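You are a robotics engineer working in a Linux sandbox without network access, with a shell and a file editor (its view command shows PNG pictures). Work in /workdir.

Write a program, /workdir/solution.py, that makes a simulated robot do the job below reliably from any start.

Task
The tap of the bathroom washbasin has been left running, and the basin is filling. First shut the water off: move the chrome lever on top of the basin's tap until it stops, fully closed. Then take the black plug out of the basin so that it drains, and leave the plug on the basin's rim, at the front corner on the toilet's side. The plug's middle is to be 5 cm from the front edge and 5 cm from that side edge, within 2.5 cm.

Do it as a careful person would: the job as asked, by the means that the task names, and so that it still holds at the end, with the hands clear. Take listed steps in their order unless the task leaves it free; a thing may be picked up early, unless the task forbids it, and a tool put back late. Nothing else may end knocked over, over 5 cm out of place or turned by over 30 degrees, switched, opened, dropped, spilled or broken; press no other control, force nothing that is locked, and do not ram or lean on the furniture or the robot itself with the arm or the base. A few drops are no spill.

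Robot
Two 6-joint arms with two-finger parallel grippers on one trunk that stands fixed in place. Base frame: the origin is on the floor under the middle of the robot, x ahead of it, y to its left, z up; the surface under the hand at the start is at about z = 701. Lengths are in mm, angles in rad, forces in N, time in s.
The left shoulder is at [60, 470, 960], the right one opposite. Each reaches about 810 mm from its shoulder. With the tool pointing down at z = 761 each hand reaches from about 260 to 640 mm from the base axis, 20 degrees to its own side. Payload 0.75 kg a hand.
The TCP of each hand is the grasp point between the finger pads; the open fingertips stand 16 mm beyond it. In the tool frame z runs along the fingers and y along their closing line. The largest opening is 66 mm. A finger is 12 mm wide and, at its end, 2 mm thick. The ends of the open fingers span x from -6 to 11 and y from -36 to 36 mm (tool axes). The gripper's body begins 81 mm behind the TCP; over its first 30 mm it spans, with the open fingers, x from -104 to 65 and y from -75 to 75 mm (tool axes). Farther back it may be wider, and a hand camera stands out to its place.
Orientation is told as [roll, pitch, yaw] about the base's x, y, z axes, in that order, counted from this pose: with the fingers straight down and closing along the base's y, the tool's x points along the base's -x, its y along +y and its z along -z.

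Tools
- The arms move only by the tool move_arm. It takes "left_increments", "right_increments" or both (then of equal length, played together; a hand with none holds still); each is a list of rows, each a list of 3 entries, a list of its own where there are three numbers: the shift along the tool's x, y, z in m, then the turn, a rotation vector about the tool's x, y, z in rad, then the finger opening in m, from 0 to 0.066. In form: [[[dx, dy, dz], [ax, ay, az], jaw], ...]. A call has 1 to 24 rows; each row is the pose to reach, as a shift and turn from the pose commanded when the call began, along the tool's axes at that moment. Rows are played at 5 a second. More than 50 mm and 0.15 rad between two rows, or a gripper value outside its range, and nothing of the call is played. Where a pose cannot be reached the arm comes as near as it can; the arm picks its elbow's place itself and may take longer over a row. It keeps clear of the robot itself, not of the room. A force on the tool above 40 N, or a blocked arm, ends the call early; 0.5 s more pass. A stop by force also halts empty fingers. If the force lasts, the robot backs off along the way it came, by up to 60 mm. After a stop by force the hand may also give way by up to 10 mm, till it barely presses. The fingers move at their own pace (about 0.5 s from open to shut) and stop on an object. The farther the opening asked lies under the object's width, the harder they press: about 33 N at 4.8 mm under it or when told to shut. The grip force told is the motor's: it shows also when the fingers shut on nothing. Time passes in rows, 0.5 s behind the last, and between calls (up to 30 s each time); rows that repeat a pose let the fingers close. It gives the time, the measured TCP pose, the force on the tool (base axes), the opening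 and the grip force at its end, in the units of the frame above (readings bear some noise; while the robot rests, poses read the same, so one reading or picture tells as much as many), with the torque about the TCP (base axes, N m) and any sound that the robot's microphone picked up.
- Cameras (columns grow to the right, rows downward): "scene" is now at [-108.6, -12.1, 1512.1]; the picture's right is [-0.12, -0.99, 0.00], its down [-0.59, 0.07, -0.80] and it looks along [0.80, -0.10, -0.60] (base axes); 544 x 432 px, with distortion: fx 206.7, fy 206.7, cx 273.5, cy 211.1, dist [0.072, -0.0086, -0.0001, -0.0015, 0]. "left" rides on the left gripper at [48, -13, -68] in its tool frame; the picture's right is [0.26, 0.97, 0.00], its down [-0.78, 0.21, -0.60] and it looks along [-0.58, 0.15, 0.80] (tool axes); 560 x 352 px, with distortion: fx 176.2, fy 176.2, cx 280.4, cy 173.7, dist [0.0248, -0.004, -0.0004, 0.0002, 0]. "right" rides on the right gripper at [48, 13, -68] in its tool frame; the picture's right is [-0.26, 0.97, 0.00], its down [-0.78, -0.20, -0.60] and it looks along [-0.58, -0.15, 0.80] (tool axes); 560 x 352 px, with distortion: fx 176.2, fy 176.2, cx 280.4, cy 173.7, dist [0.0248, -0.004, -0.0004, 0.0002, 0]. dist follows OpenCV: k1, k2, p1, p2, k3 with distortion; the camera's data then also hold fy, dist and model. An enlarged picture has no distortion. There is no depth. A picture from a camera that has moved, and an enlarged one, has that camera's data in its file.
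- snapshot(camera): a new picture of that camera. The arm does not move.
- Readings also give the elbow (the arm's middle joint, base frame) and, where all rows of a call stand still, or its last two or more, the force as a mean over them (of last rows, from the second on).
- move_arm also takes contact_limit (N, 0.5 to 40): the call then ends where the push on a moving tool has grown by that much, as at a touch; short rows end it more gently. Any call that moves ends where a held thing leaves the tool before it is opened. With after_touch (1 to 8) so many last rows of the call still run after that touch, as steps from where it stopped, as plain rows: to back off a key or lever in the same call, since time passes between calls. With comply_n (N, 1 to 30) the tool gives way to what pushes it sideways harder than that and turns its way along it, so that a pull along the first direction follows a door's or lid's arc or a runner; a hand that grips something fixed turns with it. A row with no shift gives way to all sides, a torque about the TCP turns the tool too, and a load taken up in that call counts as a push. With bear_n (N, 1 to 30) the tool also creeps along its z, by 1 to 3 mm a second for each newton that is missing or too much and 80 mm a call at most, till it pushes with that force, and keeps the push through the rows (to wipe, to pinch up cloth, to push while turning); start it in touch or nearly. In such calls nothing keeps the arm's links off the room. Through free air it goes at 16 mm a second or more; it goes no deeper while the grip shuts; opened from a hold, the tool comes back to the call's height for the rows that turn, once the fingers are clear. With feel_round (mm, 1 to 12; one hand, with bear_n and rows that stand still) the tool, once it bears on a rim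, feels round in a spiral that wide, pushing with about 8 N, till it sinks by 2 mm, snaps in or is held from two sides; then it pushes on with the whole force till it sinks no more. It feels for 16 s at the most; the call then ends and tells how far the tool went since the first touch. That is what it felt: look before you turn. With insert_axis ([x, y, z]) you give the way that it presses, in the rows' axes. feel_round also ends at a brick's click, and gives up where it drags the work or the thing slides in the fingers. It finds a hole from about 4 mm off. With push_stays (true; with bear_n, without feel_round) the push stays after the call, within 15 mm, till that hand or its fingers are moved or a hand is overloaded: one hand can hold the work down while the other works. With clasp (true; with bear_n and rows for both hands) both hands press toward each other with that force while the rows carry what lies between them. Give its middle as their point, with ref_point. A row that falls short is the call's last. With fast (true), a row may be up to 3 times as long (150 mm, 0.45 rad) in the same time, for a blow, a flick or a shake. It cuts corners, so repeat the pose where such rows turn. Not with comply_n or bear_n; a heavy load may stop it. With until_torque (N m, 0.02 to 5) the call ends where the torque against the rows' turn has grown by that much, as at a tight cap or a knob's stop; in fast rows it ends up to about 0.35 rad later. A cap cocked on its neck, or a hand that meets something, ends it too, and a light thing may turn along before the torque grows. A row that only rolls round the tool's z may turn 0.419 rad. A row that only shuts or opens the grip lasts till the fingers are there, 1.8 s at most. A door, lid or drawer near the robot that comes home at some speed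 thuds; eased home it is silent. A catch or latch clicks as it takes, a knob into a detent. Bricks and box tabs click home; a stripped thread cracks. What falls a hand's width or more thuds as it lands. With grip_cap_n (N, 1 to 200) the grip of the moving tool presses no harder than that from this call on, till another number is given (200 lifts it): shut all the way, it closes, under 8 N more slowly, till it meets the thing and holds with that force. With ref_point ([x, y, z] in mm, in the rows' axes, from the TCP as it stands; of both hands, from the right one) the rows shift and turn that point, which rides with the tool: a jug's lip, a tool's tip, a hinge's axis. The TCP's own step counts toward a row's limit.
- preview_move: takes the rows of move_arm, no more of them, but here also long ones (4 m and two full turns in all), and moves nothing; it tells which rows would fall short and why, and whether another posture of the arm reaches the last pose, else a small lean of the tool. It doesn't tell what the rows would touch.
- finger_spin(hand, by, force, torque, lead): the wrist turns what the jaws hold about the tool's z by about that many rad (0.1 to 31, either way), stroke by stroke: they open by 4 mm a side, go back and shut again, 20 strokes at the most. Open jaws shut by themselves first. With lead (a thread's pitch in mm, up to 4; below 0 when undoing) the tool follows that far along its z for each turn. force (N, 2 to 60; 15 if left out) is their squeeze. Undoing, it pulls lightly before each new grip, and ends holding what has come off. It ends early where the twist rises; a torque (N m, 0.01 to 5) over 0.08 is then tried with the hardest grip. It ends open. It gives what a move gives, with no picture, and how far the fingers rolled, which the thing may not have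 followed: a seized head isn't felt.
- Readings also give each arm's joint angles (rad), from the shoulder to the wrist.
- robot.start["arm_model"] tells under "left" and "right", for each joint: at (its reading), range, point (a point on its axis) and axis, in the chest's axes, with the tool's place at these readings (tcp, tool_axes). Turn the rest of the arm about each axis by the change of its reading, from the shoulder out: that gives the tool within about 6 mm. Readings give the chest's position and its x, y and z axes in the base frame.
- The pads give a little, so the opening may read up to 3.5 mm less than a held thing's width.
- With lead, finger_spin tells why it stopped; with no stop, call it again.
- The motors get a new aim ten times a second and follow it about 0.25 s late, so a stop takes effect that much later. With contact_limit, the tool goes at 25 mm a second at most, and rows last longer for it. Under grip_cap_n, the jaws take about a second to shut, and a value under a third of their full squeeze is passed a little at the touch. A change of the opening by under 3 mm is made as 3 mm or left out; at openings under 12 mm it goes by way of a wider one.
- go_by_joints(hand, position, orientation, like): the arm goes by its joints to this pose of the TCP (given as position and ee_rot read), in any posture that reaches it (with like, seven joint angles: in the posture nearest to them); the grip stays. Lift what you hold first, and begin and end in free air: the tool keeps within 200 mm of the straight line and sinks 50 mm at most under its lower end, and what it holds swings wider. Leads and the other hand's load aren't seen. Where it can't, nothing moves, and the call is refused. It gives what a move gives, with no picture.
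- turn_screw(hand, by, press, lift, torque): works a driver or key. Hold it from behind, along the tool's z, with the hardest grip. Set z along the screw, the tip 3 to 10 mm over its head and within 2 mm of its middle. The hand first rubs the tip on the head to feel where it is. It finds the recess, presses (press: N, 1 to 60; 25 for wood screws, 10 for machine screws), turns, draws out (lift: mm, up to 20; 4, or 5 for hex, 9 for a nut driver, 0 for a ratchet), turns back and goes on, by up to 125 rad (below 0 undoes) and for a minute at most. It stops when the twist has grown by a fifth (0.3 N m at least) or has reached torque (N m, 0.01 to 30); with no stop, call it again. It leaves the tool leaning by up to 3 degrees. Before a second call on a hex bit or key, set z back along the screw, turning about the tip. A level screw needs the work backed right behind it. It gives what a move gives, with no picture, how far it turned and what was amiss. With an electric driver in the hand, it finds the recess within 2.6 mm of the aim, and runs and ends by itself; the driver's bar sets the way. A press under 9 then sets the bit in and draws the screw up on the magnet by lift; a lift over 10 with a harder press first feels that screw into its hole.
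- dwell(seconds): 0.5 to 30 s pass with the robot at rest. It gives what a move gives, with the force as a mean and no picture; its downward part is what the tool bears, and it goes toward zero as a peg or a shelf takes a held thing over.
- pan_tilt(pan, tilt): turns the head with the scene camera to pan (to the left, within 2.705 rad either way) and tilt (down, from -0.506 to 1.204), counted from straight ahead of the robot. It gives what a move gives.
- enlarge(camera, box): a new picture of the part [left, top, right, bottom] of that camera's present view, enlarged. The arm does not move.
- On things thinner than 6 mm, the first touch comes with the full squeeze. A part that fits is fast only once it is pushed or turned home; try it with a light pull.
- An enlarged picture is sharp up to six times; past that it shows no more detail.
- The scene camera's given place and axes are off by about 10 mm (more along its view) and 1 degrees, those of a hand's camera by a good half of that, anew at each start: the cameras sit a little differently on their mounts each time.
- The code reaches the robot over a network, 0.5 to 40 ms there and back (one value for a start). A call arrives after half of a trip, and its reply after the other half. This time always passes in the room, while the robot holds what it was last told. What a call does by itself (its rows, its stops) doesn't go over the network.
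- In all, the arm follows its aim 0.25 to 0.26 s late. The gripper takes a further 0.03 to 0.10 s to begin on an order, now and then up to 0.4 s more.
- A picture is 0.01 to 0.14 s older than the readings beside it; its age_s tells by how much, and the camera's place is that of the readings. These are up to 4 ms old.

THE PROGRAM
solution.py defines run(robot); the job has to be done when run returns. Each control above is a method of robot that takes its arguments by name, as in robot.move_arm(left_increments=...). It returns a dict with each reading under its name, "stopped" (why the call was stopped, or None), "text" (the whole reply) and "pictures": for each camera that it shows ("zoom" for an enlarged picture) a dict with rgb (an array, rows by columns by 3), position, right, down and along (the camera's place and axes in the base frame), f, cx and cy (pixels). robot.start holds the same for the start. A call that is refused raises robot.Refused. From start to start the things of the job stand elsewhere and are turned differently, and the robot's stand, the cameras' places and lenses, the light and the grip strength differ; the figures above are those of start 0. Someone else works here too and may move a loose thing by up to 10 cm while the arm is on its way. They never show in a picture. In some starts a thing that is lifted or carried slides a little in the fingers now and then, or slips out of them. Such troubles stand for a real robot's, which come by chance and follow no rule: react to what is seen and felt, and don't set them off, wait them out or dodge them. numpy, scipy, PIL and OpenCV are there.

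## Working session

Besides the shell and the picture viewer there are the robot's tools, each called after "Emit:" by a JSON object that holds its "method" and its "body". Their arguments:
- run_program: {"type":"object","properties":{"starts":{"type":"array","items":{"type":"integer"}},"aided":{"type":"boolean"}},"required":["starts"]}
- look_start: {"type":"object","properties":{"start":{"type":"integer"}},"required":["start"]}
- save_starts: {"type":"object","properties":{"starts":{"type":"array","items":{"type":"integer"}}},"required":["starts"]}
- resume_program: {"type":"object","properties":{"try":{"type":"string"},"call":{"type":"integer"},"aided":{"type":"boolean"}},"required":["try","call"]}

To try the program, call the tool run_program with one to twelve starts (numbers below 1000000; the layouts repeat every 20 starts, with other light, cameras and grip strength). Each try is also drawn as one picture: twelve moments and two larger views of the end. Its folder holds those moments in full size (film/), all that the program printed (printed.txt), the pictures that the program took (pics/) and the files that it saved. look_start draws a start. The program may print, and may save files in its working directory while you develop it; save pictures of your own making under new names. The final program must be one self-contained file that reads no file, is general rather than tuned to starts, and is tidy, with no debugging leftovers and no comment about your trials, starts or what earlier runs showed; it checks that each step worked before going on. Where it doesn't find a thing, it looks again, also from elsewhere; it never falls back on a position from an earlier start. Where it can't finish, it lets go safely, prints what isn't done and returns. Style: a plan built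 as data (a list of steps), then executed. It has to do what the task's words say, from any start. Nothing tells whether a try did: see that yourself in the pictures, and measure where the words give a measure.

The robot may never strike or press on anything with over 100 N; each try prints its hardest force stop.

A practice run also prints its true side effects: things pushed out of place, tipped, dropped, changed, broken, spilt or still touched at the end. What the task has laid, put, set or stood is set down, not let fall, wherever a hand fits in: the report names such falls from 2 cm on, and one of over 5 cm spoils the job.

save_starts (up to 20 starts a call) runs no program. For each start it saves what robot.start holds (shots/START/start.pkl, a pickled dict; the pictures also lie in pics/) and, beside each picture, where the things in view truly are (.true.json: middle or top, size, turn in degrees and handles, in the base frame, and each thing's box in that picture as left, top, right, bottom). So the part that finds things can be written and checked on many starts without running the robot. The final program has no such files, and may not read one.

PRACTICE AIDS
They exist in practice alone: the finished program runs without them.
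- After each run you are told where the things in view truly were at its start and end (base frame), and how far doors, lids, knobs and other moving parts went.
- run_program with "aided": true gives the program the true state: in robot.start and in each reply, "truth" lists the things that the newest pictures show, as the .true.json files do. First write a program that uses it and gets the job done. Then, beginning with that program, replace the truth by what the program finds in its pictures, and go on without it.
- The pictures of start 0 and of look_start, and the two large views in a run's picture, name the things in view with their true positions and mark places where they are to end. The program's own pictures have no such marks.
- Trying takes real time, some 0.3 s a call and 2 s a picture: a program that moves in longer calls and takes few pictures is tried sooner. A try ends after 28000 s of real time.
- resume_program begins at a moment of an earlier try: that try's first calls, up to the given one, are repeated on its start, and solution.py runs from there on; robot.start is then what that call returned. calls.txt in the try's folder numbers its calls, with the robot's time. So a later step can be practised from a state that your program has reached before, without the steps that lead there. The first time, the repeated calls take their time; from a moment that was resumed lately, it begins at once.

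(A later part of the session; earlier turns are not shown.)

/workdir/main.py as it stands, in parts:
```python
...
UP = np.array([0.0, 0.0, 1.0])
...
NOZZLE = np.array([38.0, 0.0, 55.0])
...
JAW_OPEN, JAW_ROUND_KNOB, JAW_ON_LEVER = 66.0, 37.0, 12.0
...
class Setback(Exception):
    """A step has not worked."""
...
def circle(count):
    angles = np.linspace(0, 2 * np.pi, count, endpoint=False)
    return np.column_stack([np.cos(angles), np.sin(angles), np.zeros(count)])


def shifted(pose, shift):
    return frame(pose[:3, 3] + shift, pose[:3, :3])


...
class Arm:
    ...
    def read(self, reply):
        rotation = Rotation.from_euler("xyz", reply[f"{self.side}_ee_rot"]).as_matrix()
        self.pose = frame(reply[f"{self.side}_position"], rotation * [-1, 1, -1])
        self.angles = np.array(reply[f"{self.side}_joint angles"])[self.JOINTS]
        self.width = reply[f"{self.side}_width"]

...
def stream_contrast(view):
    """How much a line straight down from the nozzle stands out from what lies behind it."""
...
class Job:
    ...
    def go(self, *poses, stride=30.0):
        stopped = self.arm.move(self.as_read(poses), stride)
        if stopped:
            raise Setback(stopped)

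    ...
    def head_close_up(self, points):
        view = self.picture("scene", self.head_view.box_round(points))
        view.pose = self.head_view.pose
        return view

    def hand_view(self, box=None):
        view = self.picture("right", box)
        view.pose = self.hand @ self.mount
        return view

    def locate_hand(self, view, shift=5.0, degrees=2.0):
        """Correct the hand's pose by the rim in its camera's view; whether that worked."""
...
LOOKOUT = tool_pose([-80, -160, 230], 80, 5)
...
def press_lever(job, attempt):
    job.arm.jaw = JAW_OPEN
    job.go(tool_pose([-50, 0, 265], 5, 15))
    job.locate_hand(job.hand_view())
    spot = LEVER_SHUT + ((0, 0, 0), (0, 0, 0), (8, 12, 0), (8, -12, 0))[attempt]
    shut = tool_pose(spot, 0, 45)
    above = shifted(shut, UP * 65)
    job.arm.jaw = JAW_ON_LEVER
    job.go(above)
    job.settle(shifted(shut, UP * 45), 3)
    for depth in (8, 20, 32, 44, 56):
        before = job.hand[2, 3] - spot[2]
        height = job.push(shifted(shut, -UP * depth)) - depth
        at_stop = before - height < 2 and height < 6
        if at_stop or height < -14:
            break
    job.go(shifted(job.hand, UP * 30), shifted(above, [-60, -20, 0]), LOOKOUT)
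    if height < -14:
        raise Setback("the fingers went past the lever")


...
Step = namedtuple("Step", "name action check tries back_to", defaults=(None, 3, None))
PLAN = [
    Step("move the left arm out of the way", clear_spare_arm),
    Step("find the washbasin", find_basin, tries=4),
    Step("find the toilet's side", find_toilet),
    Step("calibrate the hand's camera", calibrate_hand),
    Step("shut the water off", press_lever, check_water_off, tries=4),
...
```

View /workdir/runs/007_start0/film.png

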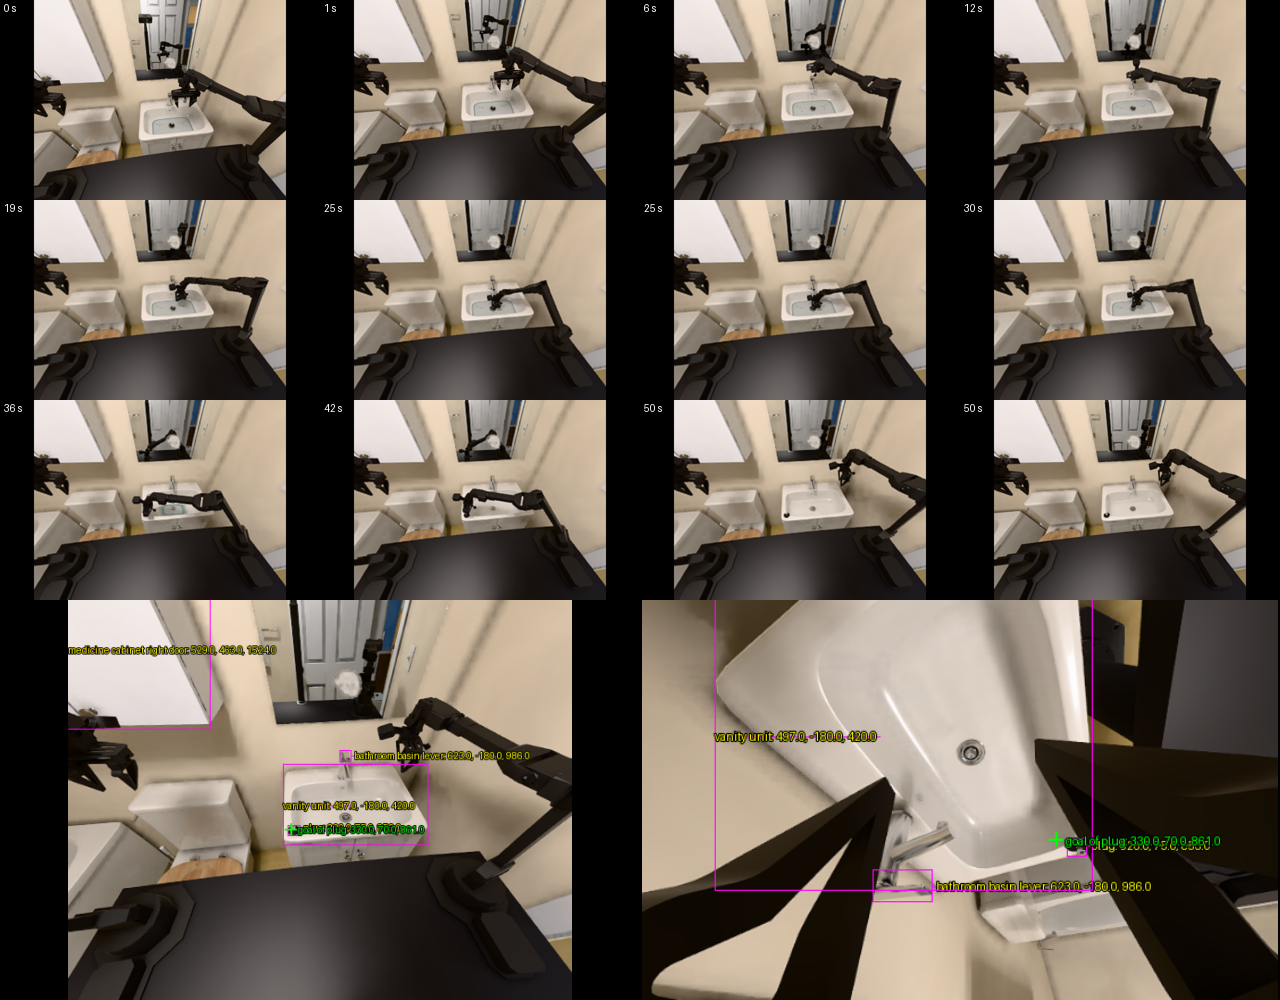

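```bash
cd /workdir && python3 - <<'E'
s=open('main.py').read()
s=s.replace("""    job.go(shifted(job.hand, UP * 30), shifted(above, [-60, -20, 0]), LOOKOUT)
    if height < -14:
        raise Setback("the fingers went past the lever")
""","""    job.go(shifted(job.hand, UP * 30), shifted(above, [-60, -20, 0]))
    job.arm.jaw = JAW_OPEN
    job.go(LOOKOUT)
    if not at_stop or height < -14:
        raise Setback("the fingers did not feel the lever's stop")
""")
open('main.py','w').write(s)
E
cat > dev/calib.py <<'E'

def _pre(job,_):
    job.go(LOOKOUT)
    stream_contrast(job.head_close_up(NOZZLE + circle(4) * 120))
    v=job.hand_view(); job.locate_hand(v); stream_contrast(v)
def _post(job,_):
    v=job.hand_view(); job.locate_hand(v); stream_contrast(v)
PLAN.insert(4,Step('pre',_pre)); PLAN.insert(6,Step('post',_post))
E
cat main.py dev/harness.py dev/calib.py > solution.py
```

```text
(no output)
```

Emit:
{"method": "run_program", "body": {"starts": [1,2,3,4,5,6,7,8,9,10,11,12], "aided": true}}

```text
start 1: the program ran to its end; ended at 68 s after 51 calls; force stops 0; side effects: none; picture: runs/008_start1/film.png
truly, at the start (base frame, mm): bathroom basin lever middle [578.0, -180.0, 991.0], turned to 20.0 degrees (shut 0.0, open 22.0); plug middle [435.0, -176.0, 714.0], turned -88.0 degrees; vanity unit middle [447.0, -180.0, 420.0], turned -90.0 degrees; medicine cabinet right door middle [479.0, 463.0, 1524.0], turned to 0.0 degrees (shut 0.0, open 105.0)
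truly, at the end (base frame, mm): bathroom basin lever middle [573.0, -180.0, 986.0], turned to -0.0 degrees (shut 0.0, open 22.0); plug middle [274.0, 75.0, 853.0], turned -99.0 degrees; vanity unit middle [447.0, -180.0, 420.0], turned -90.0 degrees; medicine cabinet right door middle [479.0, 463.0, 1524.0], turned to 0.0 degrees (shut 0.0, open 105.0)
truly, parts that move: bathroom basin lever turns from 0 (shut) to 22 (open) degrees: 20 at the start, -0 to 20 on the way, -0 at the end; medicine cabinet right door turns from 0 (shut) to 105 (open) degrees: 0 at the start, 0 to 0 on the way, 0 at the end; left vanity unit door turns from 0 (shut) to 108 (open) degrees: 0 at the start, 0 to 0 on the way, 0 at the end; right vanity unit door turns from 0 (shut) to 108 (open) degrees: 0 at the start, 0 to 0 on the way, 0 at the end
Done: the water is off, the basin has drained and the plug is on the rim.

start 2: the program ran to its end; ended at 61 s after 46 calls; force stops 0; side effects: none; picture: runs/008_start2/film.png
truly, at the start (base frame, mm): bathroom basin lever middle [628.0, -230.0, 991.0], turned to 20.0 degrees (shut 0.0, open 22.0); plug middle [486.0, -242.0, 714.0], turned 89.0 degrees; vanity unit middle [497.0, -230.0, 420.0], turned -90.0 degrees; medicine cabinet right door middle [529.0, 413.0, 1524.0], turned to 0.0 degrees (shut 0.0, open 105.0)
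truly, at the end (base frame, mm): bathroom basin lever middle [623.0, -230.0, 986.0], turned to -0.0 degrees (shut 0.0, open 22.0); plug middle [325.0, 27.0, 853.0], turned 65.0 degrees; vanity unit middle [497.0, -230.0, 420.0], turned -90.0 degrees; medicine cabinet right door middle [529.0, 413.0, 1524.0], turned to 0.0 degrees (shut 0.0, open 105.0)
truly, parts that move: bathroom basin lever turns from 0 (shut) to 22 (open) degrees: 20 at the start, -0 to 20 on the way, -0 at the end; medicine cabinet right door turns from 0 (shut) to 105 (open) degrees: 0 at the start, 0 to 0 on the way, 0 at the end; right vanity unit door turns from 0 (shut) to 108 (open) degrees: 0 at the start, 0 to 0 on the way, 0 at the end; left vanity unit door turns from 0 (shut) to 108 (open) degrees: 0 at the start, 0 to 0 on the way, 0 at the end
Done: the water is off, the basin has drained and the plug is on the rim.

start 3: the program ran to its end; ended at 61 s after 46 calls; force stops 0; side effects: none; picture: runs/008_start3/film.png
truly, at the start (base frame, mm): bathroom basin lever middle [628.0, -230.0, 991.0], turned to 20.0 degrees (shut 0.0, open 22.0); plug middle [486.0, -243.0, 714.0], turned -91.0 degrees; vanity unit middle [497.0, -230.0, 420.0], turned -90.0 degrees; medicine cabinet right door middle [529.0, 413.0, 1524.0], turned to 0.0 degrees (shut 0.0, open 105.0)
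truly, at the end (base frame, mm): bathroom basin lever middle [623.0, -230.0, 986.0], turned to -0.0 degrees (shut 0.0, open 22.0); plug middle [318.0, 26.0, 853.0], turned -116.0 degrees; vanity unit middle [497.0, -230.0, 420.0], turned -90.0 degrees; medicine cabinet right door middle [529.0, 413.0, 1524.0], turned to 0.0 degrees (shut 0.0, open 105.0)
truly, parts that move: bathroom basin lever turns from 0 (shut) to 22 (open) degrees: 20 at the start, -0 to 20 on the way, -0 at the end; medicine cabinet right door turns from 0 (shut) to 105 (open) degrees: 0 at the start, 0 to 0 on the way, 0 at the end; right vanity unit door turns from 0 (shut) to 108 (open) degrees: 0 at the start, 0 to 0 on the way, 0 at the end; left vanity unit door turns from 0 (shut) to 108 (open) degrees: 0 at the start, 0 to 0 on the way, 0 at the end
Done: the water is off, the basin has drained and the plug is on the rim.

start 4: the program ran to its end; ended at 60 s after 45 calls; force stops 0; side effects: none; picture: runs/008_start4/film.png
truly, at the start (base frame, mm): bathroom basin lever middle [578.0, -180.0, 991.0], turned to 20.0 degrees (shut 0.0, open 22.0); plug middle [421.0, -180.0, 714.0], turned 0.0 degrees; vanity unit middle [447.0, -180.0, 420.0], turned -90.0 degrees
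truly, at the end (base frame, mm): bathroom basin lever middle [573.0, -180.0, 986.0], turned to -0.0 degrees (shut 0.0, open 22.0); plug middle [278.0, 74.0, 853.0], turned -12.0 degrees; vanity unit middle [447.0, -180.0, 420.0], turned -90.0 degrees; medicine cabinet right door middle [479.0, 463.0, 1524.0], turned to 0.0 degrees (shut 0.0, open 105.0)
truly, parts that move: bathroom basin lever turns from 0 (shut) to 22 (open) degrees: 20 at the start, -0 to 20 on the way, -0 at the end; medicine cabinet right door turns from 0 (shut) to 105 (open) degrees: 0 at the start, 0 to 0 on the way, 0 at the end; left vanity unit door turns from 0 (shut) to 108 (open) degrees: 0 at the start, 0 to 0 on the way, 0 at the end; right vanity unit door turns from 0 (shut) to 108 (open) degrees: 0 at the start, 0 to 0 on the way, 0 at the end
Done: the water is off, the basin has drained and the plug is on the rim.

start 5: the program ran to its end; ended at 72 s after 52 calls; force stops 0; side effects: none; picture: runs/008_start5/film.png
truly, at the start (base frame, mm): bathroom basin lever middle [578.0, -180.0, 991.0], turned to 20.0 degrees (shut 0.0, open 22.0); plug middle [407.0, -184.0, 714.0], turned 90.0 degrees; vanity unit middle [447.0, -180.0, 420.0], turned -90.0 degrees; medicine cabinet right door middle [479.0, 463.0, 1524.0], turned to 0.0 degrees (shut 0.0, open 105.0)
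truly, at the end (base frame, mm): bathroom basin lever middle [573.0, -180.0, 986.0], turned to -0.0 degrees (shut 0.0, open 22.0); plug middle [272.0, 74.0, 853.0], turned 90.0 degrees; vanity unit middle [447.0, -180.0, 420.0], turned -90.0 degrees; medicine cabinet right door middle [479.0, 463.0, 1524.0], turned to 0.0 degrees (shut 0.0, open 105.0)
truly, parts that move: bathroom basin lever turns from 0 (shut) to 22 (open) degrees: 20 at the start, -0 to 20 on the way, -0 at the end; medicine cabinet right door turns from 0 (shut) to 105 (open) degrees: 0 at the start, 0 to 0 on the way, 0 at the end; right vanity unit door turns from 0 (shut) to 108 (open) degrees: 0 at the start, 0 to 0 on the way, 0 at the end; left vanity unit door turns from 0 (shut) to 108 (open) degrees: 0 at the start, 0 to 0 on the way, 0 at the end
Could not take the plug out: the hand has no room at the plug.
Done: the water is off, the basin has drained and the plug is on the rim.

start 6: the program ran to its end; ended at 56 s after 41 calls; force stops 0; side effects: none; picture: runs/008_start6/film.png
truly, at the start (base frame, mm): bathroom basin lever middle [578.0, -230.0, 991.0], turned to 20.0 degrees (shut 0.0, open 22.0); plug middle [421.0, -230.0, 714.0], turned 0.0 degrees; vanity unit middle [447.0, -230.0, 420.0], turned -90.0 degrees; bathroom light switch middle [144.0, -699.0, 1204.0], turned to 50.0 degrees (shut 0.0, open 50.0)
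truly, at the end (base frame, mm): bathroom basin lever middle [573.0, -230.0, 986.0], turned to -0.0 degrees (shut 0.0, open 22.0); plug middle [280.0, 20.0, 853.0], turned -14.0 degrees; vanity unit middle [447.0, -230.0, 420.0], turned -90.0 degrees; medicine cabinet right door middle [479.0, 413.0, 1524.0], turned to 0.0 degrees (shut 0.0, open 105.0)
truly, parts that move: bathroom basin lever turns from 0 (shut) to 22 (open) degrees: 20 at the start, -0 to 20 on the way, -0 at the end; bathroom light switch turns from 0 (shut) to 50 (open) degrees: 50 at the start, 50 to 50 on the way, 50 at the end; medicine cabinet right door turns from 0 (shut) to 105 (open) degrees: 0 at the start, 0 to 0 on the way, 0 at the end; left vanity unit door turns from 0 (shut) to 108 (open) degrees: 0 at the start, 0 to 0 on the way, 0 at the end; right vanity unit door turns from 0 (shut) to 108 (open) degrees: 0 at the start, 0 to 0 on the way, 0 at the end
Done: the water is off, the basin has drained and the plug is on the rim.

start 7: the program ran to its end; ended at 57 s after 41 calls; force stops 0; side effects: none; picture: runs/008_start7/film.png
truly, at the start (base frame, mm): bathroom basin lever middle [578.0, -180.0, 991.0], turned to 20.0 degrees (shut 0.0, open 22.0); plug middle [416.0, -176.0, 714.0], turned 175.0 degrees; vanity unit middle [447.0, -180.0, 420.0], turned -90.0 degrees; medicine cabinet right door middle [479.0, 463.0, 1524.0], turned to 0.0 degrees (shut 0.0, open 105.0)
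truly, at the end (base frame, mm): bathroom basin lever middle [573.0, -180.0, 986.0], turned to -0.0 degrees (shut 0.0, open 22.0); plug middle [275.0, 76.0, 853.0], turned 165.0 degrees; vanity unit middle [447.0, -180.0, 420.0], turned -90.0 degrees; medicine cabinet right door middle [479.0, 463.0, 1524.0], turned to 0.0 degrees (shut 0.0, open 105.0)
truly, parts that move: bathroom basin lever turns from 0 (shut) to 22 (open) degrees: 20 at the start, -0 to 20 on the way, -0 at the end; medicine cabinet right door turns from 0 (shut) to 105 (open) degrees: 0 at the start, 0 to 0 on the way, 0 at the end; left vanity unit door turns from 0 (shut) to 108 (open) degrees: 0 at the start, 0 to 0 on the way, 0 at the end; right vanity unit door turns from 0 (shut) to 108 (open) degrees: 0 at the start, 0 to 0 on the way, 0 at the end
Done: the water is off, the basin has drained and the plug is on the rim.

start 8: the program ran to its end; ended at 56 s after 41 calls; force stops 0; side effects: none; picture: runs/008_start8/film.png
truly, at the start (base frame, mm): bathroom basin lever middle [678.0, -230.0, 991.0], turned to 20.0 degrees (shut 0.0, open 22.0); plug middle [511.0, -218.0, 714.0], turned 88.0 degrees; vanity unit middle [547.0, -230.0, 420.0], turned -90.0 degrees
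truly, at the end (base frame, mm): bathroom basin lever middle [673.0, -230.0, 986.0], turned to -0.0 degrees (shut 0.0, open 22.0); plug middle [376.0, 25.0, 853.0], turned 91.0 degrees; vanity unit middle [547.0, -230.0, 420.0], turned -90.0 degrees
truly, parts that move: bathroom basin lever turns from 0 (shut) to 22 (open) degrees: 20 at the start, -0 to 20 on the way, -0 at the end; left vanity unit door turns from 0 (shut) to 108 (open) degrees: 0 at the start, 0 to 0 on the way, 0 at the end; right vanity unit door turns from 0 (shut) to 108 (open) degrees: 0 at the start, 0 to 0 on the way, 0 at the end
Done: the water is off, the basin has drained and the plug is on the rim.

start 9: the program crashed; ended at 0 s after 0 calls; force stops 0; side effects: none; picture: runs/008_start9/film.png
truly, at the start (base frame, mm): bathroom basin lever middle [578.0, -180.0, 991.0], turned to 20.0 degrees (shut 0.0, open 22.0); plug middle [421.0, -180.0, 714.0], turned 0.0 degrees; vanity unit middle [447.0, -180.0, 420.0], turned -90.0 degrees
truly, at the end (base frame, mm): bathroom basin lever middle [578.0, -180.0, 991.0], turned to 20.0 degrees (shut 0.0, open 22.0); plug middle [421.0, -180.0, 714.0], turned 0.0 degrees; vanity unit middle [447.0, -180.0, 420.0], turned -90.0 degrees
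truly, parts that move: bathroom basin lever turns from 0 (shut) to 22 (open) degrees: 20 at the start, 20 to 20 on the way, 20 at the end
Could not move the left arm out of the way: a pose is out of the arm's reach.
Could not move the left arm out of the way: a pose is out of the arm's reach.
Could not move the left arm out of the way: a pose is out of the arm's reach.
Traceback (most recent call last):
ValueError: not enough values to unpack (expected 2, got 0)

During handling of the above exception, another exception occurred:

Traceback (most recent call last):
  File "solution.py", line 814, in run
    try: _run(_Robot(robot))
         ~~~~^^^^^^^^^^^^^^^
  File "solution.py", line 767, in run
    let_go_safely(job)
    ~~~~~~~~~~~~~^^^^^
  File "solution.py", line 746, in let_go_safely
    withdraw(job)
    ~~~~~~~~^^^^^
  File "solution.py", line 711, in withdraw
    if norm(step_between(job.hand, LOOKOUT)[:3]) > 30:
                         ^^^^^^^^
  File "solution.py", line 478, in hand
    return nudged(inv(self.basin) @ self.arm.pose, self.error)
                  ~~~^^^^^^^^^^^^
numpy.linalg.LinAlgError: 0-dimensional array given. Array must be at least two-dimensional

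start 10: the program ran to its end; ended at 59 s after 43 calls; force stops 0; side effects: none; picture: runs/008_start10/film.png
truly, at the start (base frame, mm): bathroom basin lever middle [678.0, -180.0, 991.0], turned to 20.0 degrees (shut 0.0, open 22.0); plug middle [521.0, -180.0, 714.0], turned 0.0 degrees; vanity unit middle [547.0, -180.0, 420.0], turned -90.0 degrees
truly, at the end (base frame, mm): bathroom basin lever middle [673.0, -180.0, 986.0], turned to -0.0 degrees (shut 0.0, open 22.0); plug middle [375.0, 76.0, 853.0], turned -11.0 degrees; vanity unit middle [547.0, -180.0, 420.0], turned -90.0 degrees
truly, parts that move: bathroom basin lever turns from 0 (shut) to 22 (open) degrees: 20 at the start, -0 to 20 on the way, -0 at the end; right vanity unit door turns from 0 (shut) to 108 (open) degrees: 0 at the start, 0 to 0 on the way, 0 at the end; left vanity unit door turns from 0 (shut) to 108 (open) degrees: 0 at the start, 0 to 0 on the way, 0 at the end
Done: the water is off, the basin has drained and the plug is on the rim.

start 11: the program crashed; ended at 0 s after 0 calls; force stops 0; side effects: none; picture: runs/008_start11/film.png
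truly, at the start (base frame, mm): bathroom basin lever middle [578.0, -180.0, 991.0], turned to 20.0 degrees (shut 0.0, open 22.0); plug middle [432.0, -162.0, 714.0], turned 173.0 degrees; vanity unit middle [447.0, -180.0, 420.0], turned -90.0 degrees
truly, at the end (base frame, mm): bathroom basin lever middle [578.0, -180.0, 991.0], turned to 20.0 degrees (shut 0.0, open 22.0); plug middle [432.0, -162.0, 714.0], turned 173.0 degrees; vanity unit middle [447.0, -180.0, 420.0], turned -90.0 degrees
truly, parts that move: bathroom basin lever turns from 0 (shut) to 22 (open) degrees: 20 at the start, 20 to 20 on the way, 20 at the end
Could not move the left arm out of the way: a pose is out of the arm's reach.
Could not move the left arm out of the way: a pose is out of the arm's reach.
Could not move the left arm out of the way: a pose is out of the arm's reach.
Traceback (most recent call last):
ValueError: not enough values to unpack (expected 2, got 0)

During handling of the above exception, another exception occurred:

Traceback (most recent call last):
  File "solution.py", line 814, in run
    try: _run(_Robot(robot))
         ~~~~^^^^^^^^^^^^^^^
  File "solution.py", line 767, in run
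    let_go_safely(job)
    ~~~~~~~~~~~~~^^^^^
  File "solution.py", line 746, in let_go_safely
    withdraw(job)
    ~~~~~~~~^^^^^
  File "solution.py", line 711, in withdraw
    if norm(step_between(job.hand, LOOKOUT)[:3]) > 30:
                         ^^^^^^^^
  File "solution.py", line 478, in hand
    return nudged(inv(self.basin) @ self.arm.pose, self.error)
                  ~~~^^^^^^^^^^^^
numpy.linalg.LinAlgError: 0-dimensional array given. Array must be at least two-dimensional

start 12: the program ran to its end; ended at 10 s after 10 calls; force stops 0; side effects: none; picture: runs/008_start12/film.png
truly, at the start (base frame, mm): bathroom basin lever middle [578.0, -180.0, 991.0], turned to 20.0 degrees (shut 0.0, open 22.0); plug middle [406.0, -197.0, 714.0], turned 1.0 degrees; vanity unit middle [447.0, -180.0, 420.0], turned -90.0 degrees; medicine cabinet right door middle [479.0, 463.0, 1524.0], turned to 0.0 degrees (shut 0.0, open 105.0)
truly, at the end (base frame, mm): bathroom basin lever middle [578.0, -180.0, 991.0], turned to 20.0 degrees (shut 0.0, open 22.0); plug middle [406.0, -197.0, 714.0], turned 1.0 degrees; vanity unit middle [447.0, -180.0, 420.0], turned -90.0 degrees; medicine cabinet right door middle [479.0, 463.0, 1524.0], turned to 0.0 degrees (shut 0.0, open 105.0)
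truly, parts that move: bathroom basin lever turns from 0 (shut) to 22 (open) degrees: 20 at the start, 20 to 20 on the way, 20 at the end; medicine cabinet right door turns from 0 (shut) to 105 (open) degrees: 0 at the start, 0 to 0 on the way, 0 at the end
Could not calibrate the hand's camera: the hand's camera does not make out the fingertips.
Could not calibrate the hand's camera: the hand's camera does not make out the fingertips.
Could not calibrate the hand's camera: the hand's camera does not make out the fingertips.
Not done: calibrate the hand's camera; pre; shut the water off; post; take the plug out; leave the plug on the rim's corner; let the basin drain (the hand's camera does not make out the fingertips).
```

```bash
cd /workdir && cat runs/008_start12/out.txt | cut -c1-170; for s in 1 5; do echo == $s; cut -c1-175 runs/008_start$s/out.txt; done
```

```text
  1.2 align rim_outline hits 262 share 0.89 [ 0.6  4.6  0.8 -0.   0.4 -0.4] cpu 0.13
  2.8 move r [ 296.  -211.4 1129.2] err [-0.1  1.2  1.2  0.5 -0.4  0. ] F [-9.1, -8.8, -8.3] w 65.9 TRUE [ -41.  -17. -139.] tilt 0
  2.8 align finger_outline hits 31 share 0.64 [-3.9  0.3  1.8  0.   0.  -0. ] cpu 0.04
  4.8 move r [ 316.4 -271.2 1099.2] err [-1.3  0.3  1.6 -0.1  0.1 -0.3] F [10.5, 9.8, 7.8] w 65.9 TRUE [ -41.  -17. -139.] tilt 0
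  4.8 align finger_outline hits 30 share 0.63 [-8.1  2.2 10.4 -0.  -0.   0. ] cpu 0.04
  7.1 move r [ 275.6 -161.5 1159.2] err [-0.2 -1.9 -1.5 -0.2 -0.   0.5] F [-7.6, -12.7, -13.2] w 65.9 TRUE [ -41.  -17. -139.] tilt 0
  7.1 align finger_outline hits 37 share 0.77 [-3.9 -0.2  1.   0.  -0.  -0. ] cpu 0.04
 10.5 move r [ 367.  -340.8 1069.2] err [ 1.4 -0.9  2.1  0.8 -0.  -0.3] F [1.0, 0.6, 6.7] w 65.9 TRUE [ -41.  -17. -139.] tilt 0
== 1
  1.1 align rim_outline hits 263 share 0.90 [-5.8  5.5 10.6  0.3  0.3 -0.8] cpu 0.14
  2.7 move r [ 308.7 -204.4 1119.4] err [-1.1 -0.4  0.3  0.2 -0.2 -0.1] F [-8.2, -11.9, -9.8] w 66.1 TRUE [ -12.    4. -139.] tilt 0
  2.7 align finger_outline hits 46 share 0.96 [ 2.4  5.2 -4.6 -0.   0.   0. ] cpu 0.04
  2.7 align rim_outline hits 177 share 0.88 [11.5  2.  -9.1 -0.1 -0.2  2.5] cpu 0.12
  2.7 located True [11.9  4.1 -8.9 -0.1 -0.2  2.5]
  5.6 move r [ 368.7 -337.6 1068.3] err [ 1.1  0.2  0.4  0.4 -0.  -0.1] F [1.3, 0.9, 8.1] w 66.1 TRUE [ -12.    4. -139.] tilt 0
  5.6 stream 0.07085873
  5.6 align rim_outline hits 141 share 0.87 [ 2.9  0.7 -0.7  0.5  0.5 -0.1] cpu 0.11
  5.6 located True [14.3  5.5 -9.4  0.4  0.3  2.4]
  5.6 stream 0.065971754
  8.9 move r [ 394.  -178.6 1103.8] err [-1.3 -0.4 -2.1 -0.5  0.1  0.4] F [-11.8, -13.6, -11.6] w 66.1 TRUE [ -12.    4. -139.] tilt 0
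  8.9 align rim_outline hits 120 share 0.79 [-2.8 -1.3 -1.3 -0.8 -0.5  0.1] cpu 0.09
  8.9 located True [12.   3.4 -9.9 -0.4 -0.2  2.5]
 10.7 move r [ 522.3 -174.6 1083.3] err [-1.   1.  -0.2  0.2  0.1  0. ] F [1.4, 2.5, 7.3] w 12.2 TRUE [ -12.    4. -139.] tilt 0
 11.8 move r [ 522.3 -174.6 1063.3] err [ 1.5 -0.4 -0.2  0.2  0.1 -0.1] F [1.0, 2.9, 6.8] w 12.2 TRUE [ -12.    4. -139.] tilt 0
 14.7 push r [ 522.3 -174.6 1010.3] err [ 4.  -0.6 12.7  0.5 -1.6  0. ] F [8.8, 8.8, 17.7] w 12.2 TRUE [ -12.    4. -139.] tilt 0
 16.7 push r [ 522.3 -174.6  998.3] err [ 5.7 -0.3 24.1  0.6 -2.9  0.3] F [7.0, 7.3, 20.5] w 12.2 TRUE [ -12.    4. -139.] tilt 0
 18.6 move r [ 462.6 -195.5 1083.3] err [-1.  -0.9 -0.4 -0.3 -0.3 -0.2] F [12.4, 12.7, 2.4] w 12.2 TRUE [ -12.    4. -139.] tilt 0
 22.1 move r [ 368.6 -336.9 1069.3] err [ 0.6 -0.8  3.1  0.3 -0.3  0.3] F [-12.9, -4.7, -9.3] w 66.1 TRUE [ -12.    4. -139.] tilt 0
 22.1 stream 0.010978711
 22.1 align rim_outline hits 142 share 0.87 [ 3.1  0.4 -0.4  0.8  0.5  0.1] cpu 0.11
 22.1 located True [14.4  4.9 -9.7  0.4  0.3  2.5]
 22.1 stream 0.009365916
 22.1 plug (np.float64(0.8903507433439556), array([ -11.4,    4.8, -139. ])) TRUE [ -12.    4. -139.] tilt 0 cpu 0.01
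 22.1 grasp [  8.9  33.  -94. ] [-71.   6.  70.] gap 11.0 cpu 0.07
 25.1 move r [ 372.8 -172.2  909.1] err [-0.6  1.1 -0.5  0.  -0.   0.3] F [2.2, 2.7, 6.9] w 66.1 TRUE [ -12.    4. -139.] tilt 0
 25.1 align rim_outline hits 87 share 0.98 [-2.8 -0.8 -1.  -0.2 -0.4 -0.1] cpu 0.09
 25.1 located True [ 12.1   3.9 -10.6   0.2  -0.1   2.5]
 27.7 move r [ 435.1 -170.3  769.2] err [ 1.3  0.7  0.3 -0.1  0.1  0.1] F [-12.9, -7.6, 3.7] w 66.1 TRUE [ -26.    4. -138.] tilt 0
 27.7 plug (np.float64(0.7707843084730507), array([ -26.1,    0.3, -139. ])) TRUE [ -26.    4. -138.] tilt 0 cpu 0.03
 28.6 move r [ 436.4 -169.6  769.5] err [ 0.7  0.3  0.   0.   0.  -0. ] F [-14.4, -8.0, 4.6] w 66.1 TRUE [ -26.    4. -138.] tilt 0
 31.0 move r [ 375.1 -171.2  910.1] err [-0.9  1.7 -1.7 -0.   0.1 -0. ] F [0.5, -0.8, -9.5] w 66.1 TRUE [ -26.    4. -138.] tilt 0
 31.0 grasp [  0.   34.2 -94. ] [-86.1   1.6  70. ] gap 21.0 cpu 0.07
 33.0 move r [ 360.1 -175.8  910.1] err [ 1.  -1.3  0.9  0.5  0.1 -0.3] F [2.6, 2.0, 5.9] w 66.1 TRUE [ -26.    4. -138.] tilt 0
 33.0 align rim_outline hits 93 share 0.99 [0.5 1.3 0.2 0.  0.  0.1] cpu 0.10
 33.0 located True [ 12.5   5.3 -10.4   0.3  -0.1   2.5]
 35.6 move r [ 419.7 -176.4  769. ] err [-2.2  0.5  0.9 -0.4  0.   0.1] F [-14.0, -7.4, 4.8] w 66.1 TRUE [ -26.    4. -138.] tilt 0
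 35.6 plug (np.float64(0.8167877289953301), array([ -25.5,    1.2, -139. ])) TRUE [ -26.    4. -138.] tilt 0 cpu 0.04
 36.8 move r [ 420.3 -175.4  755. ] err [ 1.8  1.3  0.3  0.2 -0.3  0. ] F [-9.0, -4.8, 5.9] w 37.1 TRUE [ -26.    4. -138.] tilt 0
 37.8 move r [ 420.3 -175.4  755. ] err [-2.2 -1.7 -1.4 -0.3  0.5  0. ] F [12.5, 8.8, -10.0] w 37.1 TRUE [ -26.    4. -138.] tilt 0
 38.7 move r [ 420.3 -175.4  755. ] err [ 2.3  0.9  0.7  0.4 -0.4  0. ] F [-2.4, -1.9, -6.1] w 37.1 TRUE [ -26.    4. -138.] tilt 0
 39.6 move r [ 420.3 -175.4  755. ] err [-1.4 -1.5 -1.  -0.3  0.3 -0. ] F [12.5, 8.1, -11.2] w 37.1 TRUE [ -26.    4. -138.] tilt 0
 40.7 move r [ 420.3 -175.4  737. ] err [ 1.   1.9  2.5  0.3 -0.5 -0. ] F [-10.5, -8.3, 7.4] w 37.1 TRUE [ -26.    4. -138.] tilt 0
 41.6 move r [ 420.3 -175.4  737. ] err [ 0.5 -0.3 -0.4 -0.1  0.   0.3] F [-13.8, -7.1, 5.9] w 37.1 TRUE [ -26.    4. -138.] tilt 0
 42.9 push r [ 420.3 -175.4  722. ] err [ 1.2  0.3  4.2  0.4 -0.1 -0.1] F [-10.9, -8.5, 14.8] w 37.1 TRUE [ -26.    4. -139.] tilt 0
 44.0 push r [ 420.3 -175.4  718. ] err [ 1.5  0.5  8.   0.5 -0.1 -0.3] F [-17.1, -15.2, 24.1] w 36.8 TRUE [ -26.    4. -139.] tilt 0
 45.0 push r [ 421.8 -174.9  728. ] err [ 1.   1.5  0.8  0.3 -0.3 -0.1] F [8.2, 4.3, -10.2] w 37.1 TRUE [ -26.    4. -139.] tilt 0
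 46.3 grip 0 [ 421.8 -173.5  729.2] w 18.9 32.9 TRUE [ -25.    4. -138.] tilt 0
 47.8 move r [ 419.7 -176.4  769. ] err [-4.1 -1.7 -4.3 -0.4  0.8  0.1] F [8.7, 4.4, -10.2] w 18.9 TRUE [ -32.   -1. -103.] tilt 1
 53.1 move r [268.3  76.1 891. ] err [ 2.5 -0.1 -2.7  0.  -0.4  0.3] F [-8.3, -22.3, -1.0] w 18.9 TRUE [-175.  252.   19.] tilt 1
 53.1 align rim_outline hits 70 share 0.88 [-4.1 -2.4 -0.1 -0.5 -0.2  0. ] cpu 0.10
 53.1 located True [  8.5   2.4 -11.   -0.2  -0.3   2.6]
 54.1 move r [272.3  79.  876.6] err [ 1.3  1.2  0.6  0.1 -0.  -0.2] F [-9.1, -19.3, 0.4] w 18.9 TRUE [-173.  256.    8.] tilt 1
 55.7 push r [272.3  79.  861.6] err [ 1.2  0.2  7.7  0.5 -0.1 -0.2] F [2.0, 7.5, 17.5] w 18.9 TRUE [-173.  255.    0.] tilt 0
 56.6 push r [273.5  79.2 869.3] err [-0.   0.   0.   0.1 -0.1 -0. ] F [4.7, 13.2, 11.9] w 18.9 TRUE [-173.  255.    0.] tilt 0
 58.7 grip 37.0 [273.6  79.1 869.3] w 36.8 0.0 TRUE [-173.  255.    0.] tilt 0
 60.2 move r [273.6  79.1 911.6] err [-0.3 -1.7  2.3  0.   0.  -0.2] F [-1.0, -1.1, -9.6] w 36.8 TRUE [-173.  255.    0.] tilt 0
 64.2 move r [ 372.1 -335.9 1070.4] err [-3.5  2.2 -0.3  0.8 -0.   0.1] F [-0.3, 1.2, -8.9] w 65.8 TRUE [-173.  255.    0.] tilt 0
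 64.2 plug (np.float64(0.9978268166072667), array([-171.7,  255.8,    0. ])) TRUE [-173.  255.    0.] tilt 0 cpu 0.01
== 5
  1.1 align rim_outline hits 265 share 0.91 [18.3 -0.9 -2.8 -0.1  1.1 -0. ] cpu 0.13
  2.7 move r [ 291.7 -214.1 1132.8] err [-0.9 -1.   2.3  0.2 -0.2  0.2] F [-10.1, -12.6, -13.4] w 65.9 TRUE [ -40.   -4. -139.] tilt 0
  2.7 align finger_outline hits 42 share 0.88 [-4.3 -1.  -5.4 -0.  -0.   0.1] cpu 0.04
  2.7 align rim_outline hits 161 share 0.92 [-5.4 -6.1  7.6  1.8  1.7 -2. ] cpu 0.12
  2.7 located True [-7.5 -5.3  6.4  1.8  1.7 -2. ]
  5.9 move r [ 369.2 -338.8 1066.5] err [ 1.5  1.3  0.5  0.7 -0.1  0.1] F [0.8, 1.4, 7.3] w 65.9 TRUE [ -40.   -4. -139.] tilt 0
  5.9 stream 0.061967004
  5.9 align rim_outline hits 137 share 0.92 [-0.1  0.7 -2.8  1.4 -0.9 -0.9] cpu 0.10
  5.9 located True [-5.9 -3.3  5.   3.2  0.8 -2.8]
  5.9 stream 0.066843964
  9.1 move r [ 397.6 -180.8 1102.8] err [-0.4 -0.5 -0.5 -0.4  0.2 -0. ] F [-13.0, -14.4, -12.4] w 65.9 TRUE [ -40.   -4. -139.] tilt 0
  9.1 align rim_outline hits 110 share 0.81 [ 0.6 -2.9 -1.  -0.9  0.8  0.6] cpu 0.09
  9.1 located True [-6.1 -6.5  3.2  2.3  1.7 -2.2]
 11.1 move r [ 523.8 -177.6 1083.6] err [-0.5  2.  -2.7  0.4  0.3  0.3] F [2.0, 1.8, 7.3] w 12.2 TRUE [ -40.   -4. -139.] tilt 0
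 12.2 move r [ 523.8 -177.6 1063.6] err [-0.2  0.1 -2.   0.2 -0.1  0.3] F [0.4, 0.6, 5.5] w 12.2 TRUE [ -40.   -4. -139.] tilt 0
 15.2 push r [ 523.8 -177.6 1010.6] err [ 1.9 -0.  14.9  0.4 -1.5  0.1] F [3.4, 4.5, 15.9] w 12.2 TRUE [ -40.   -4. -139.] tilt 0
 17.1 push r [ 523.8 -177.6  998.6] err [ 2.8  0.3 26.5  1.  -2.9  0.1] F [4.0, 5.1, 21.8] w 12.2 TRUE [ -40.   -4. -139.] tilt 0
 19.5 push r [ 523.8 -177.6  986.6] err [ 4.2  0.5 38.   1.5 -4.2  0.2] F [2.4, 6.8, 29.4] w 12.6 TRUE [ -40.   -4. -139.] tilt 0
 22.4 push r [ 523.8 -177.6  974.6] err [ 5.2  0.7 49.5  2.  -5.3  0.3] F [-4.7, 0.2, 32.6] w 12.6 TRUE [ -40.   -4. -139.] tilt 0
 24.3 move r [ 463.8 -197.6 1083.6] err [-0.9 -0.5  1.3 -0.2 -0.2 -0.6] F [14.4, 13.4, 3.1] w 12.2 TRUE [ -40.   -4. -139.] tilt 0
 28.0 move r [ 367.8 -337.6 1069.6] err [-0.1 -1.1  1.8  0.2 -0.2  0.2] F [-12.7, -4.4, -9.4] w 65.9 TRUE [ -40.   -4. -139.] tilt 0
 28.0 stream 0.010153746
 28.0 align rim_outline hits 138 share 0.89 [-0.6  1.8  0.4  0.9 -0.7 -0.5] cpu 0.10
 28.0 located True [-5.4 -3.8  4.7  3.2  0.9 -2.7]
 28.0 stream 0.0075158477
 28.0 plug (np.float64(0.9373841362707745), array([ -39.4,   -3.6, -139. ])) TRUE [ -40.   -4. -139.] tilt 0 cpu 0.01
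 28.0 grasp [  8.9  33.  -94. ] [-69.1  -2.3  70. ] gap 22.0 cpu 0.07
 31.0 move r [ 378.1 -182.6  908.1] err [ 0.7 -0.2 -0.1 -0.  -0.4  0.1] F [3.3, 2.5, 7.2] w 65.9 TRUE [ -40.   -4. -139.] tilt 0
 31.0 align rim_outline hits 90 share 0.98 [ 1.3 -0.7  2.5 -0.5  0.9 -1.3] cpu 0.09
 31.0 located True [-3.6 -5.6  6.2  2.7  1.8 -4. ]
 33.4 move r [ 406.3 -180.8  765.7] err [-1.8  0.4 -0.2 -0.   0.4  0.4] F [-13.1, -7.5, 6.2] w 65.9 TRUE [ -54.  -87. -139.] tilt 0
 33.4 plug (np.float64(0.531271161212408), array([ 88. ,  -7.2, -72.1])) TRUE [ -54.  -87. -139.] tilt 0 cpu 0.03
 34.4 move r [ 404.5 -180.4  765.7] err [-0.   0.1 -0.2 -0.   0.  -0.1] F [-12.7, -7.2, 6.2] w 65.9 TRUE [ -54.  -87. -139.] tilt 0
 36.5 move r [ 376.3 -180.8  906.6] err [-1.9  0.8 -1.  -0.3  0.2 -0.1] F [-1.0, -0.3, -10.0] w 65.9 TRUE [ -54.  -87. -139.] tilt 0
 38.9 move r [ 365.3 -338.5 1066.6] err [ 0.2 -1.8 -0.2  0.4 -0.2  0. ] F [-0.7, 1.7, -10.6] w 65.9 TRUE [ -54.  -87. -139.] tilt 0
 38.9 plug (np.float64(1.0), array([ -53.9,  -86.6, -138.9])) TRUE [ -54.  -87. -139.] tilt 0 cpu 0.01
 38.9 grasp [  8.9  33.  -94. ] [-53.6 -85.3  70. ] gap 31.0 cpu 0.07
 41.3 move r [ 391.7 -263.8  906.6] err [ 2.7  2.3  1.6  0.2 -0.3 -0.1] F [2.1, 0.9, 7.1] w 65.9 TRUE [ -54.  -87. -139.] tilt 0
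 41.3 align rim_outline hits 92 share 0.95 [-0.4  0.4 -0.9  0.2 -0.6 -0.1] cpu 0.10
 41.3 located True [-3.3 -5.2  5.9  2.9  1.2 -4.1]
 43.5 move r [ 391.4 -264.3  766.2] err [-0.4  1.6  0.1 -0.2  0.3  0.3] F [0.1, 0.3, 6.6] w 65.9 TRUE [ -54.  -87. -139.] tilt 0
 43.5 plug (np.float64(0.9083120031098648), array([ -54.3,  -83.2, -139. ])) TRUE [ -54.  -87. -139.] tilt 0 cpu 0.04
 44.5 move r [ 391.1 -260.9  752.2] err [ 0.3  0.6  0.5  0.3 -0.2  0.1] F [3.7, 0.9, 5.7] w 37.0 TRUE [ -54.  -87. -139.] tilt 0
 45.6 move r [ 391.1 -260.9  734.2] err [ 1.   0.2  1.1  0.  -0.4  0. ] F [-8.1, -4.7, 6.6] w 37.0 TRUE [ -54.  -87. -139.] tilt 0
 47.1 push r [ 391.1 -260.9  719.2] err [ 0.9  0.6  4.6  0.1 -0.4 -0.3] F [-15.7, -8.3, 18.2] w 37.4 TRUE [ -53.  -85. -139.] tilt 0
 48.0 push r [ 392.  -260.3  725.8] err [-0.9 -0.7 -1.4 -0.3  0.7 -0.2] F [-5.7, -3.4, -7.1] w 37.0 TRUE [ -53.  -86. -139.] tilt 0
 49.3 grip 0 [ 391.  -260.7  724.5] w 18.9 30.0 TRUE [ -53.  -86. -138.] tilt 0
 51.0 move r [ 391.4 -264.3  766.2] err [-2.   0.4 -3.9 -0.1  0.5  0.1] F [12.4, 5.9, -13.4] w 18.9 TRUE [ -55.  -89. -100.] tilt 1
 57.3 move r [271.3  77.3 888.1] err [ 3.6 -3.4 -2.5 -0.8 -0.5 -0.5] F [-9.9, -24.0, -2.7] w 18.9 TRUE [-171.  249.   25.] tilt 2
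 57.3 align rim_outline hits 39 share 0.79 [-1.   0.7  1.9 -1.2  1.2  0.5] cpu 0.09
 57.3 located True [-6.  -5.4  5.9  1.7  2.3 -3.7]
 58.3 move r [273.9  77.6 873. ] err [ 1.2 -0.4 -1.   0.1 -0.1  0.1] F [2.5, 4.7, 5.9] w 18.9 TRUE [-171.  252.   12.] tilt 2
 59.6 push r [273.9  77.6 858. ] err [ 1.   0.7  3.2  0.3 -0.1 -0.1] F [5.6, 11.1, 11.3] w 18.9 TRUE [-171.  253.    1.] tilt 1
 60.7 push r [273.9  77.6 854. ] err [ 1.   1.2  7.   0.6 -0.3 -0.2] F [6.3, 12.1, 14.3] w 18.9 TRUE [-171.  254.    1.] tilt 1
 61.6 push r [274.9  78.8 861. ] err [ 0.1  0.2 -0.1 -0.   0.   0. ] F [4.4, 9.5, 8.7] w 18.9 TRUE [-171.  254.    1.] tilt 1
 63.0 grip 37.0 [274.2  79.1 861.1] w 36.6 0.1 TRUE [-175.  255.    1.] tilt 0
 64.5 move r [274.2  79.1 908. ] err [-0.9 -0.2  1.3 -0.   0.   0.1] F [-0.3, -2.6, -9.5] w 36.6 TRUE [-175.  254.    0.] tilt 0
 68.4 move r [ 367.7 -338.7 1066.9] err [-0.5  1.2  1.6  0.6 -0.  -0.4] F [-1.1, 1.2, -9.4] w 65.9 TRUE [-175.  254.    0.] tilt 0
 68.4 plug (np.float64(0.9988548523746431), array([-174.4,  254.4,    0. ])) TRUE [-175.  254.    0.] tilt 0 cpu 0.01
```

```bash
cd /workdir && for s in 1 2 3 4 5 6 7 8 10; do echo == $s; grep -E "stream|plug|finger|EXTRA" runs/008_start$s/out.txt | sed 's/np.float64//; s/array//' | cut -c1-150; done
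```

```text
== 1
  2.7 align finger_outline hits 46 share 0.96 [ 2.4  5.2 -4.6 -0.   0.   0. ] cpu 0.04
  5.6 stream 0.07085873
  5.6 stream 0.065971754
 22.1 stream 0.010978711
 22.1 stream 0.009365916
 22.1 plug ((0.8903507433439556), ([ -11.4,    4.8, -139. ])) TRUE [ -12.    4. -139.] tilt 0 cpu 0.01
 27.7 plug ((0.7707843084730507), ([ -26.1,    0.3, -139. ])) TRUE [ -26.    4. -138.] tilt 0 cpu 0.03
 35.6 plug ((0.8167877289953301), ([ -25.5,    1.2, -139. ])) TRUE [ -26.    4. -138.] tilt 0 cpu 0.04
 64.2 plug ((0.9978268166072667), ([-171.7,  255.8,    0. ])) TRUE [-173.  255.    0.] tilt 0 cpu 0.01
== 2
  3.0 align finger_outline hits 47 share 0.97 [ 3.  -3.  -3.9  0.   0.  -0. ] cpu 0.04
  6.2 stream 0.06569494
  6.2 stream 0.0808043
 22.4 stream 0.017362963
 22.4 stream 0.005072904
 22.4 plug ((0.9160661860067117), ([ -10.6,  -11.8, -139. ])) TRUE [ -11.  -12. -139.] tilt 0 cpu 0.01
 28.4 plug ((0.7669579651920568), ([  -8.2,  -12.3, -139. ])) TRUE [ -11.  -12. -139.] tilt 0 cpu 0.04
 57.4 plug ((0.996405557594352), ([-170.8,  258.1,    0. ])) TRUE [-172.  257.    0.] tilt 0 cpu 0.01
== 3
  2.8 align finger_outline hits 44 share 0.92 [ 4.2  4.3 -8.5 -0.  -0.   0. ] cpu 0.04
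  5.9 stream 0.053232003
  5.9 stream 0.07184075
 22.1 stream 0.02436025
 22.1 stream 0.0059080003
 22.1 plug ((0.916486801854247), ([ -10.9,  -12.6, -139. ])) TRUE [ -11.  -13. -139.] tilt 0 cpu 0.01
 28.1 plug ((0.7878924904477431), ([  -9.5,  -13.7, -139. ])) TRUE [ -11.  -13. -139.] tilt 0 cpu 0.04
 57.5 plug ((0.9954783480275762), ([-177.7,  256. ,    0. ])) TRUE [-179.  256.    0.] tilt 0 cpu 0.01
== 4
  5.2 align finger_outline hits 47 share 0.98 [-0.4 -7.8  2.3 -0.   0.   0. ] cpu 0.04
  8.2 stream 0.06640601
  8.2 stream 0.06716512
 24.4 stream 0.011802709
 24.4 stream 0.043807793
 24.4 plug ((0.9208158191881681), ([ -25. ,   -0.7, -139. ])) TRUE [ -26.    0. -139.] tilt 0 cpu 0.01
 30.0 plug ((0.6750054367870277), ([ -25.9,    1.3, -139. ])) TRUE [ -26.    0. -139.] tilt 0 cpu 0.03
 57.0 plug ((0.9944172610063106), ([-167.7,  254.4,    0. ])) TRUE [-169.  254.    0.] tilt 0 cpu 0.01
== 5
  2.7 align finger_outline hits 42 share 0.88 [-4.3 -1.  -5.4 -0.  -0.   0.1] cpu 0.04
  5.9 stream 0.061967004
  5.9 stream 0.066843964
 28.0 stream 0.010153746
 28.0 stream 0.0075158477
 28.0 plug ((0.9373841362707745), ([ -39.4,   -3.6, -139. ])) TRUE [ -40.   -4. -139.] tilt 0 cpu 0.01
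 33.4 plug ((0.531271161212408), ([ 88. ,  -7.2, -72.1])) TRUE [ -54.  -87. -139.] tilt 0 cpu 0.03
 38.9 plug ((1.0), ([ -53.9,  -86.6, -138.9])) TRUE [ -54.  -87. -139.] tilt 0 cpu 0.01
 43.5 plug ((0.9083120031098648), ([ -54.3,  -83.2, -139. ])) TRUE [ -54.  -87. -139.] tilt 0 cpu 0.04
 68.4 plug ((0.9988548523746431), ([-174.4,  254.4,    0. ])) TRUE [-175.  254.    0.] tilt 0 cpu 0.01
== 6
  2.9 align finger_outline hits 47 share 0.98 [-6.8 -6.3  1.  -0.  -0.   0. ] cpu 0.04
  6.0 stream 0.07765456
  6.0 stream 0.09657152
 22.6 stream 0.007739437
 22.6 stream 0.05424733
 22.6 plug ((0.8811578215157196), ([ -25.2,   -0.6, -139. ])) TRUE [ -26.    0. -139.] tilt 0 cpu 0.01
 28.2 plug ((0.6723966072360504), ([ -26.7,    1.8, -139. ])) TRUE [ -26.    0. -139.] tilt 0 cpu 0.03
 52.3 plug ((1.0), ([-166.2,  250.1,    0. ])) TRUE [-167.  250.    0.] tilt 0 cpu 0.01
== 7
  2.8 align finger_outline hits 42 share 0.88 [ 0.6  3.5 -2.4 -0.  -0.   0. ] cpu 0.04
  5.9 stream 0.06703772
  5.9 stream 0.058698464
 22.3 stream 0.0104730725
 22.3 stream 0.0086689
 22.3 plug ((1.0), ([ -29.4,    3.6, -139. ])) TRUE [ -31.    4. -139.] tilt 0 cpu 0.01
 28.0 plug ((0.6492115411757419), ([ -30.5,    2.9, -139. ])) TRUE [ -31.    4. -139.] tilt 0 cpu 0.03
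 53.0 plug ((0.9975149000063539), ([-170.8,  256.5,    0. ])) TRUE [-172.  256.    0.] tilt 0 cpu 0.01
== 8
  3.1 align finger_outline hits 48 share 0.99 [ 2.4  0.  -2.2  0.  -0.  -0. ] cpu 0.04
  6.3 stream 0.05958829
  6.3 stream 0.03996123
 22.6 stream 0.011174929
 22.6 stream 0.005781436
 22.6 plug ((0.94979752646099), ([ -35.4,   11.7, -139. ])) TRUE [ -36.   12. -139.] tilt 0 cpu 0.01
 28.2 plug ((0.750437202633101), ([ -32.8,    8.2, -139. ])) TRUE [ -36.   12. -139.] tilt 0 cpu 0.03
 52.3 plug ((0.9993558063381272), ([-170.3,  255.4,    0. ])) TRUE [-171.  255.    0.] tilt 0 cpu 0.01
== 10
  2.8 align finger_outline hits 47 share 0.98 [-1.1 -2.5 -5.2 -0.  -0.   0. ] cpu 0.04
  5.9 stream 0.06399508
  5.9 stream 0.061965834
 22.5 stream 0.011064815
 22.5 stream 0.021426674
 22.5 plug ((0.870061802722116), ([ -25.7,   -0.7, -139. ])) TRUE [ -26.    0. -139.] tilt 0 cpu 0.02
 28.2 plug ((0.7269000670052425), ([ -24.9,    1.6, -139. ])) TRUE [ -26.    0. -139.] tilt 0 cpu 0.03
 55.0 plug ((0.9999938994646073), ([-171.4,  256.1,    0. ])) TRUE [-172.  256.    0.] tilt 0 cpu 0.01
```

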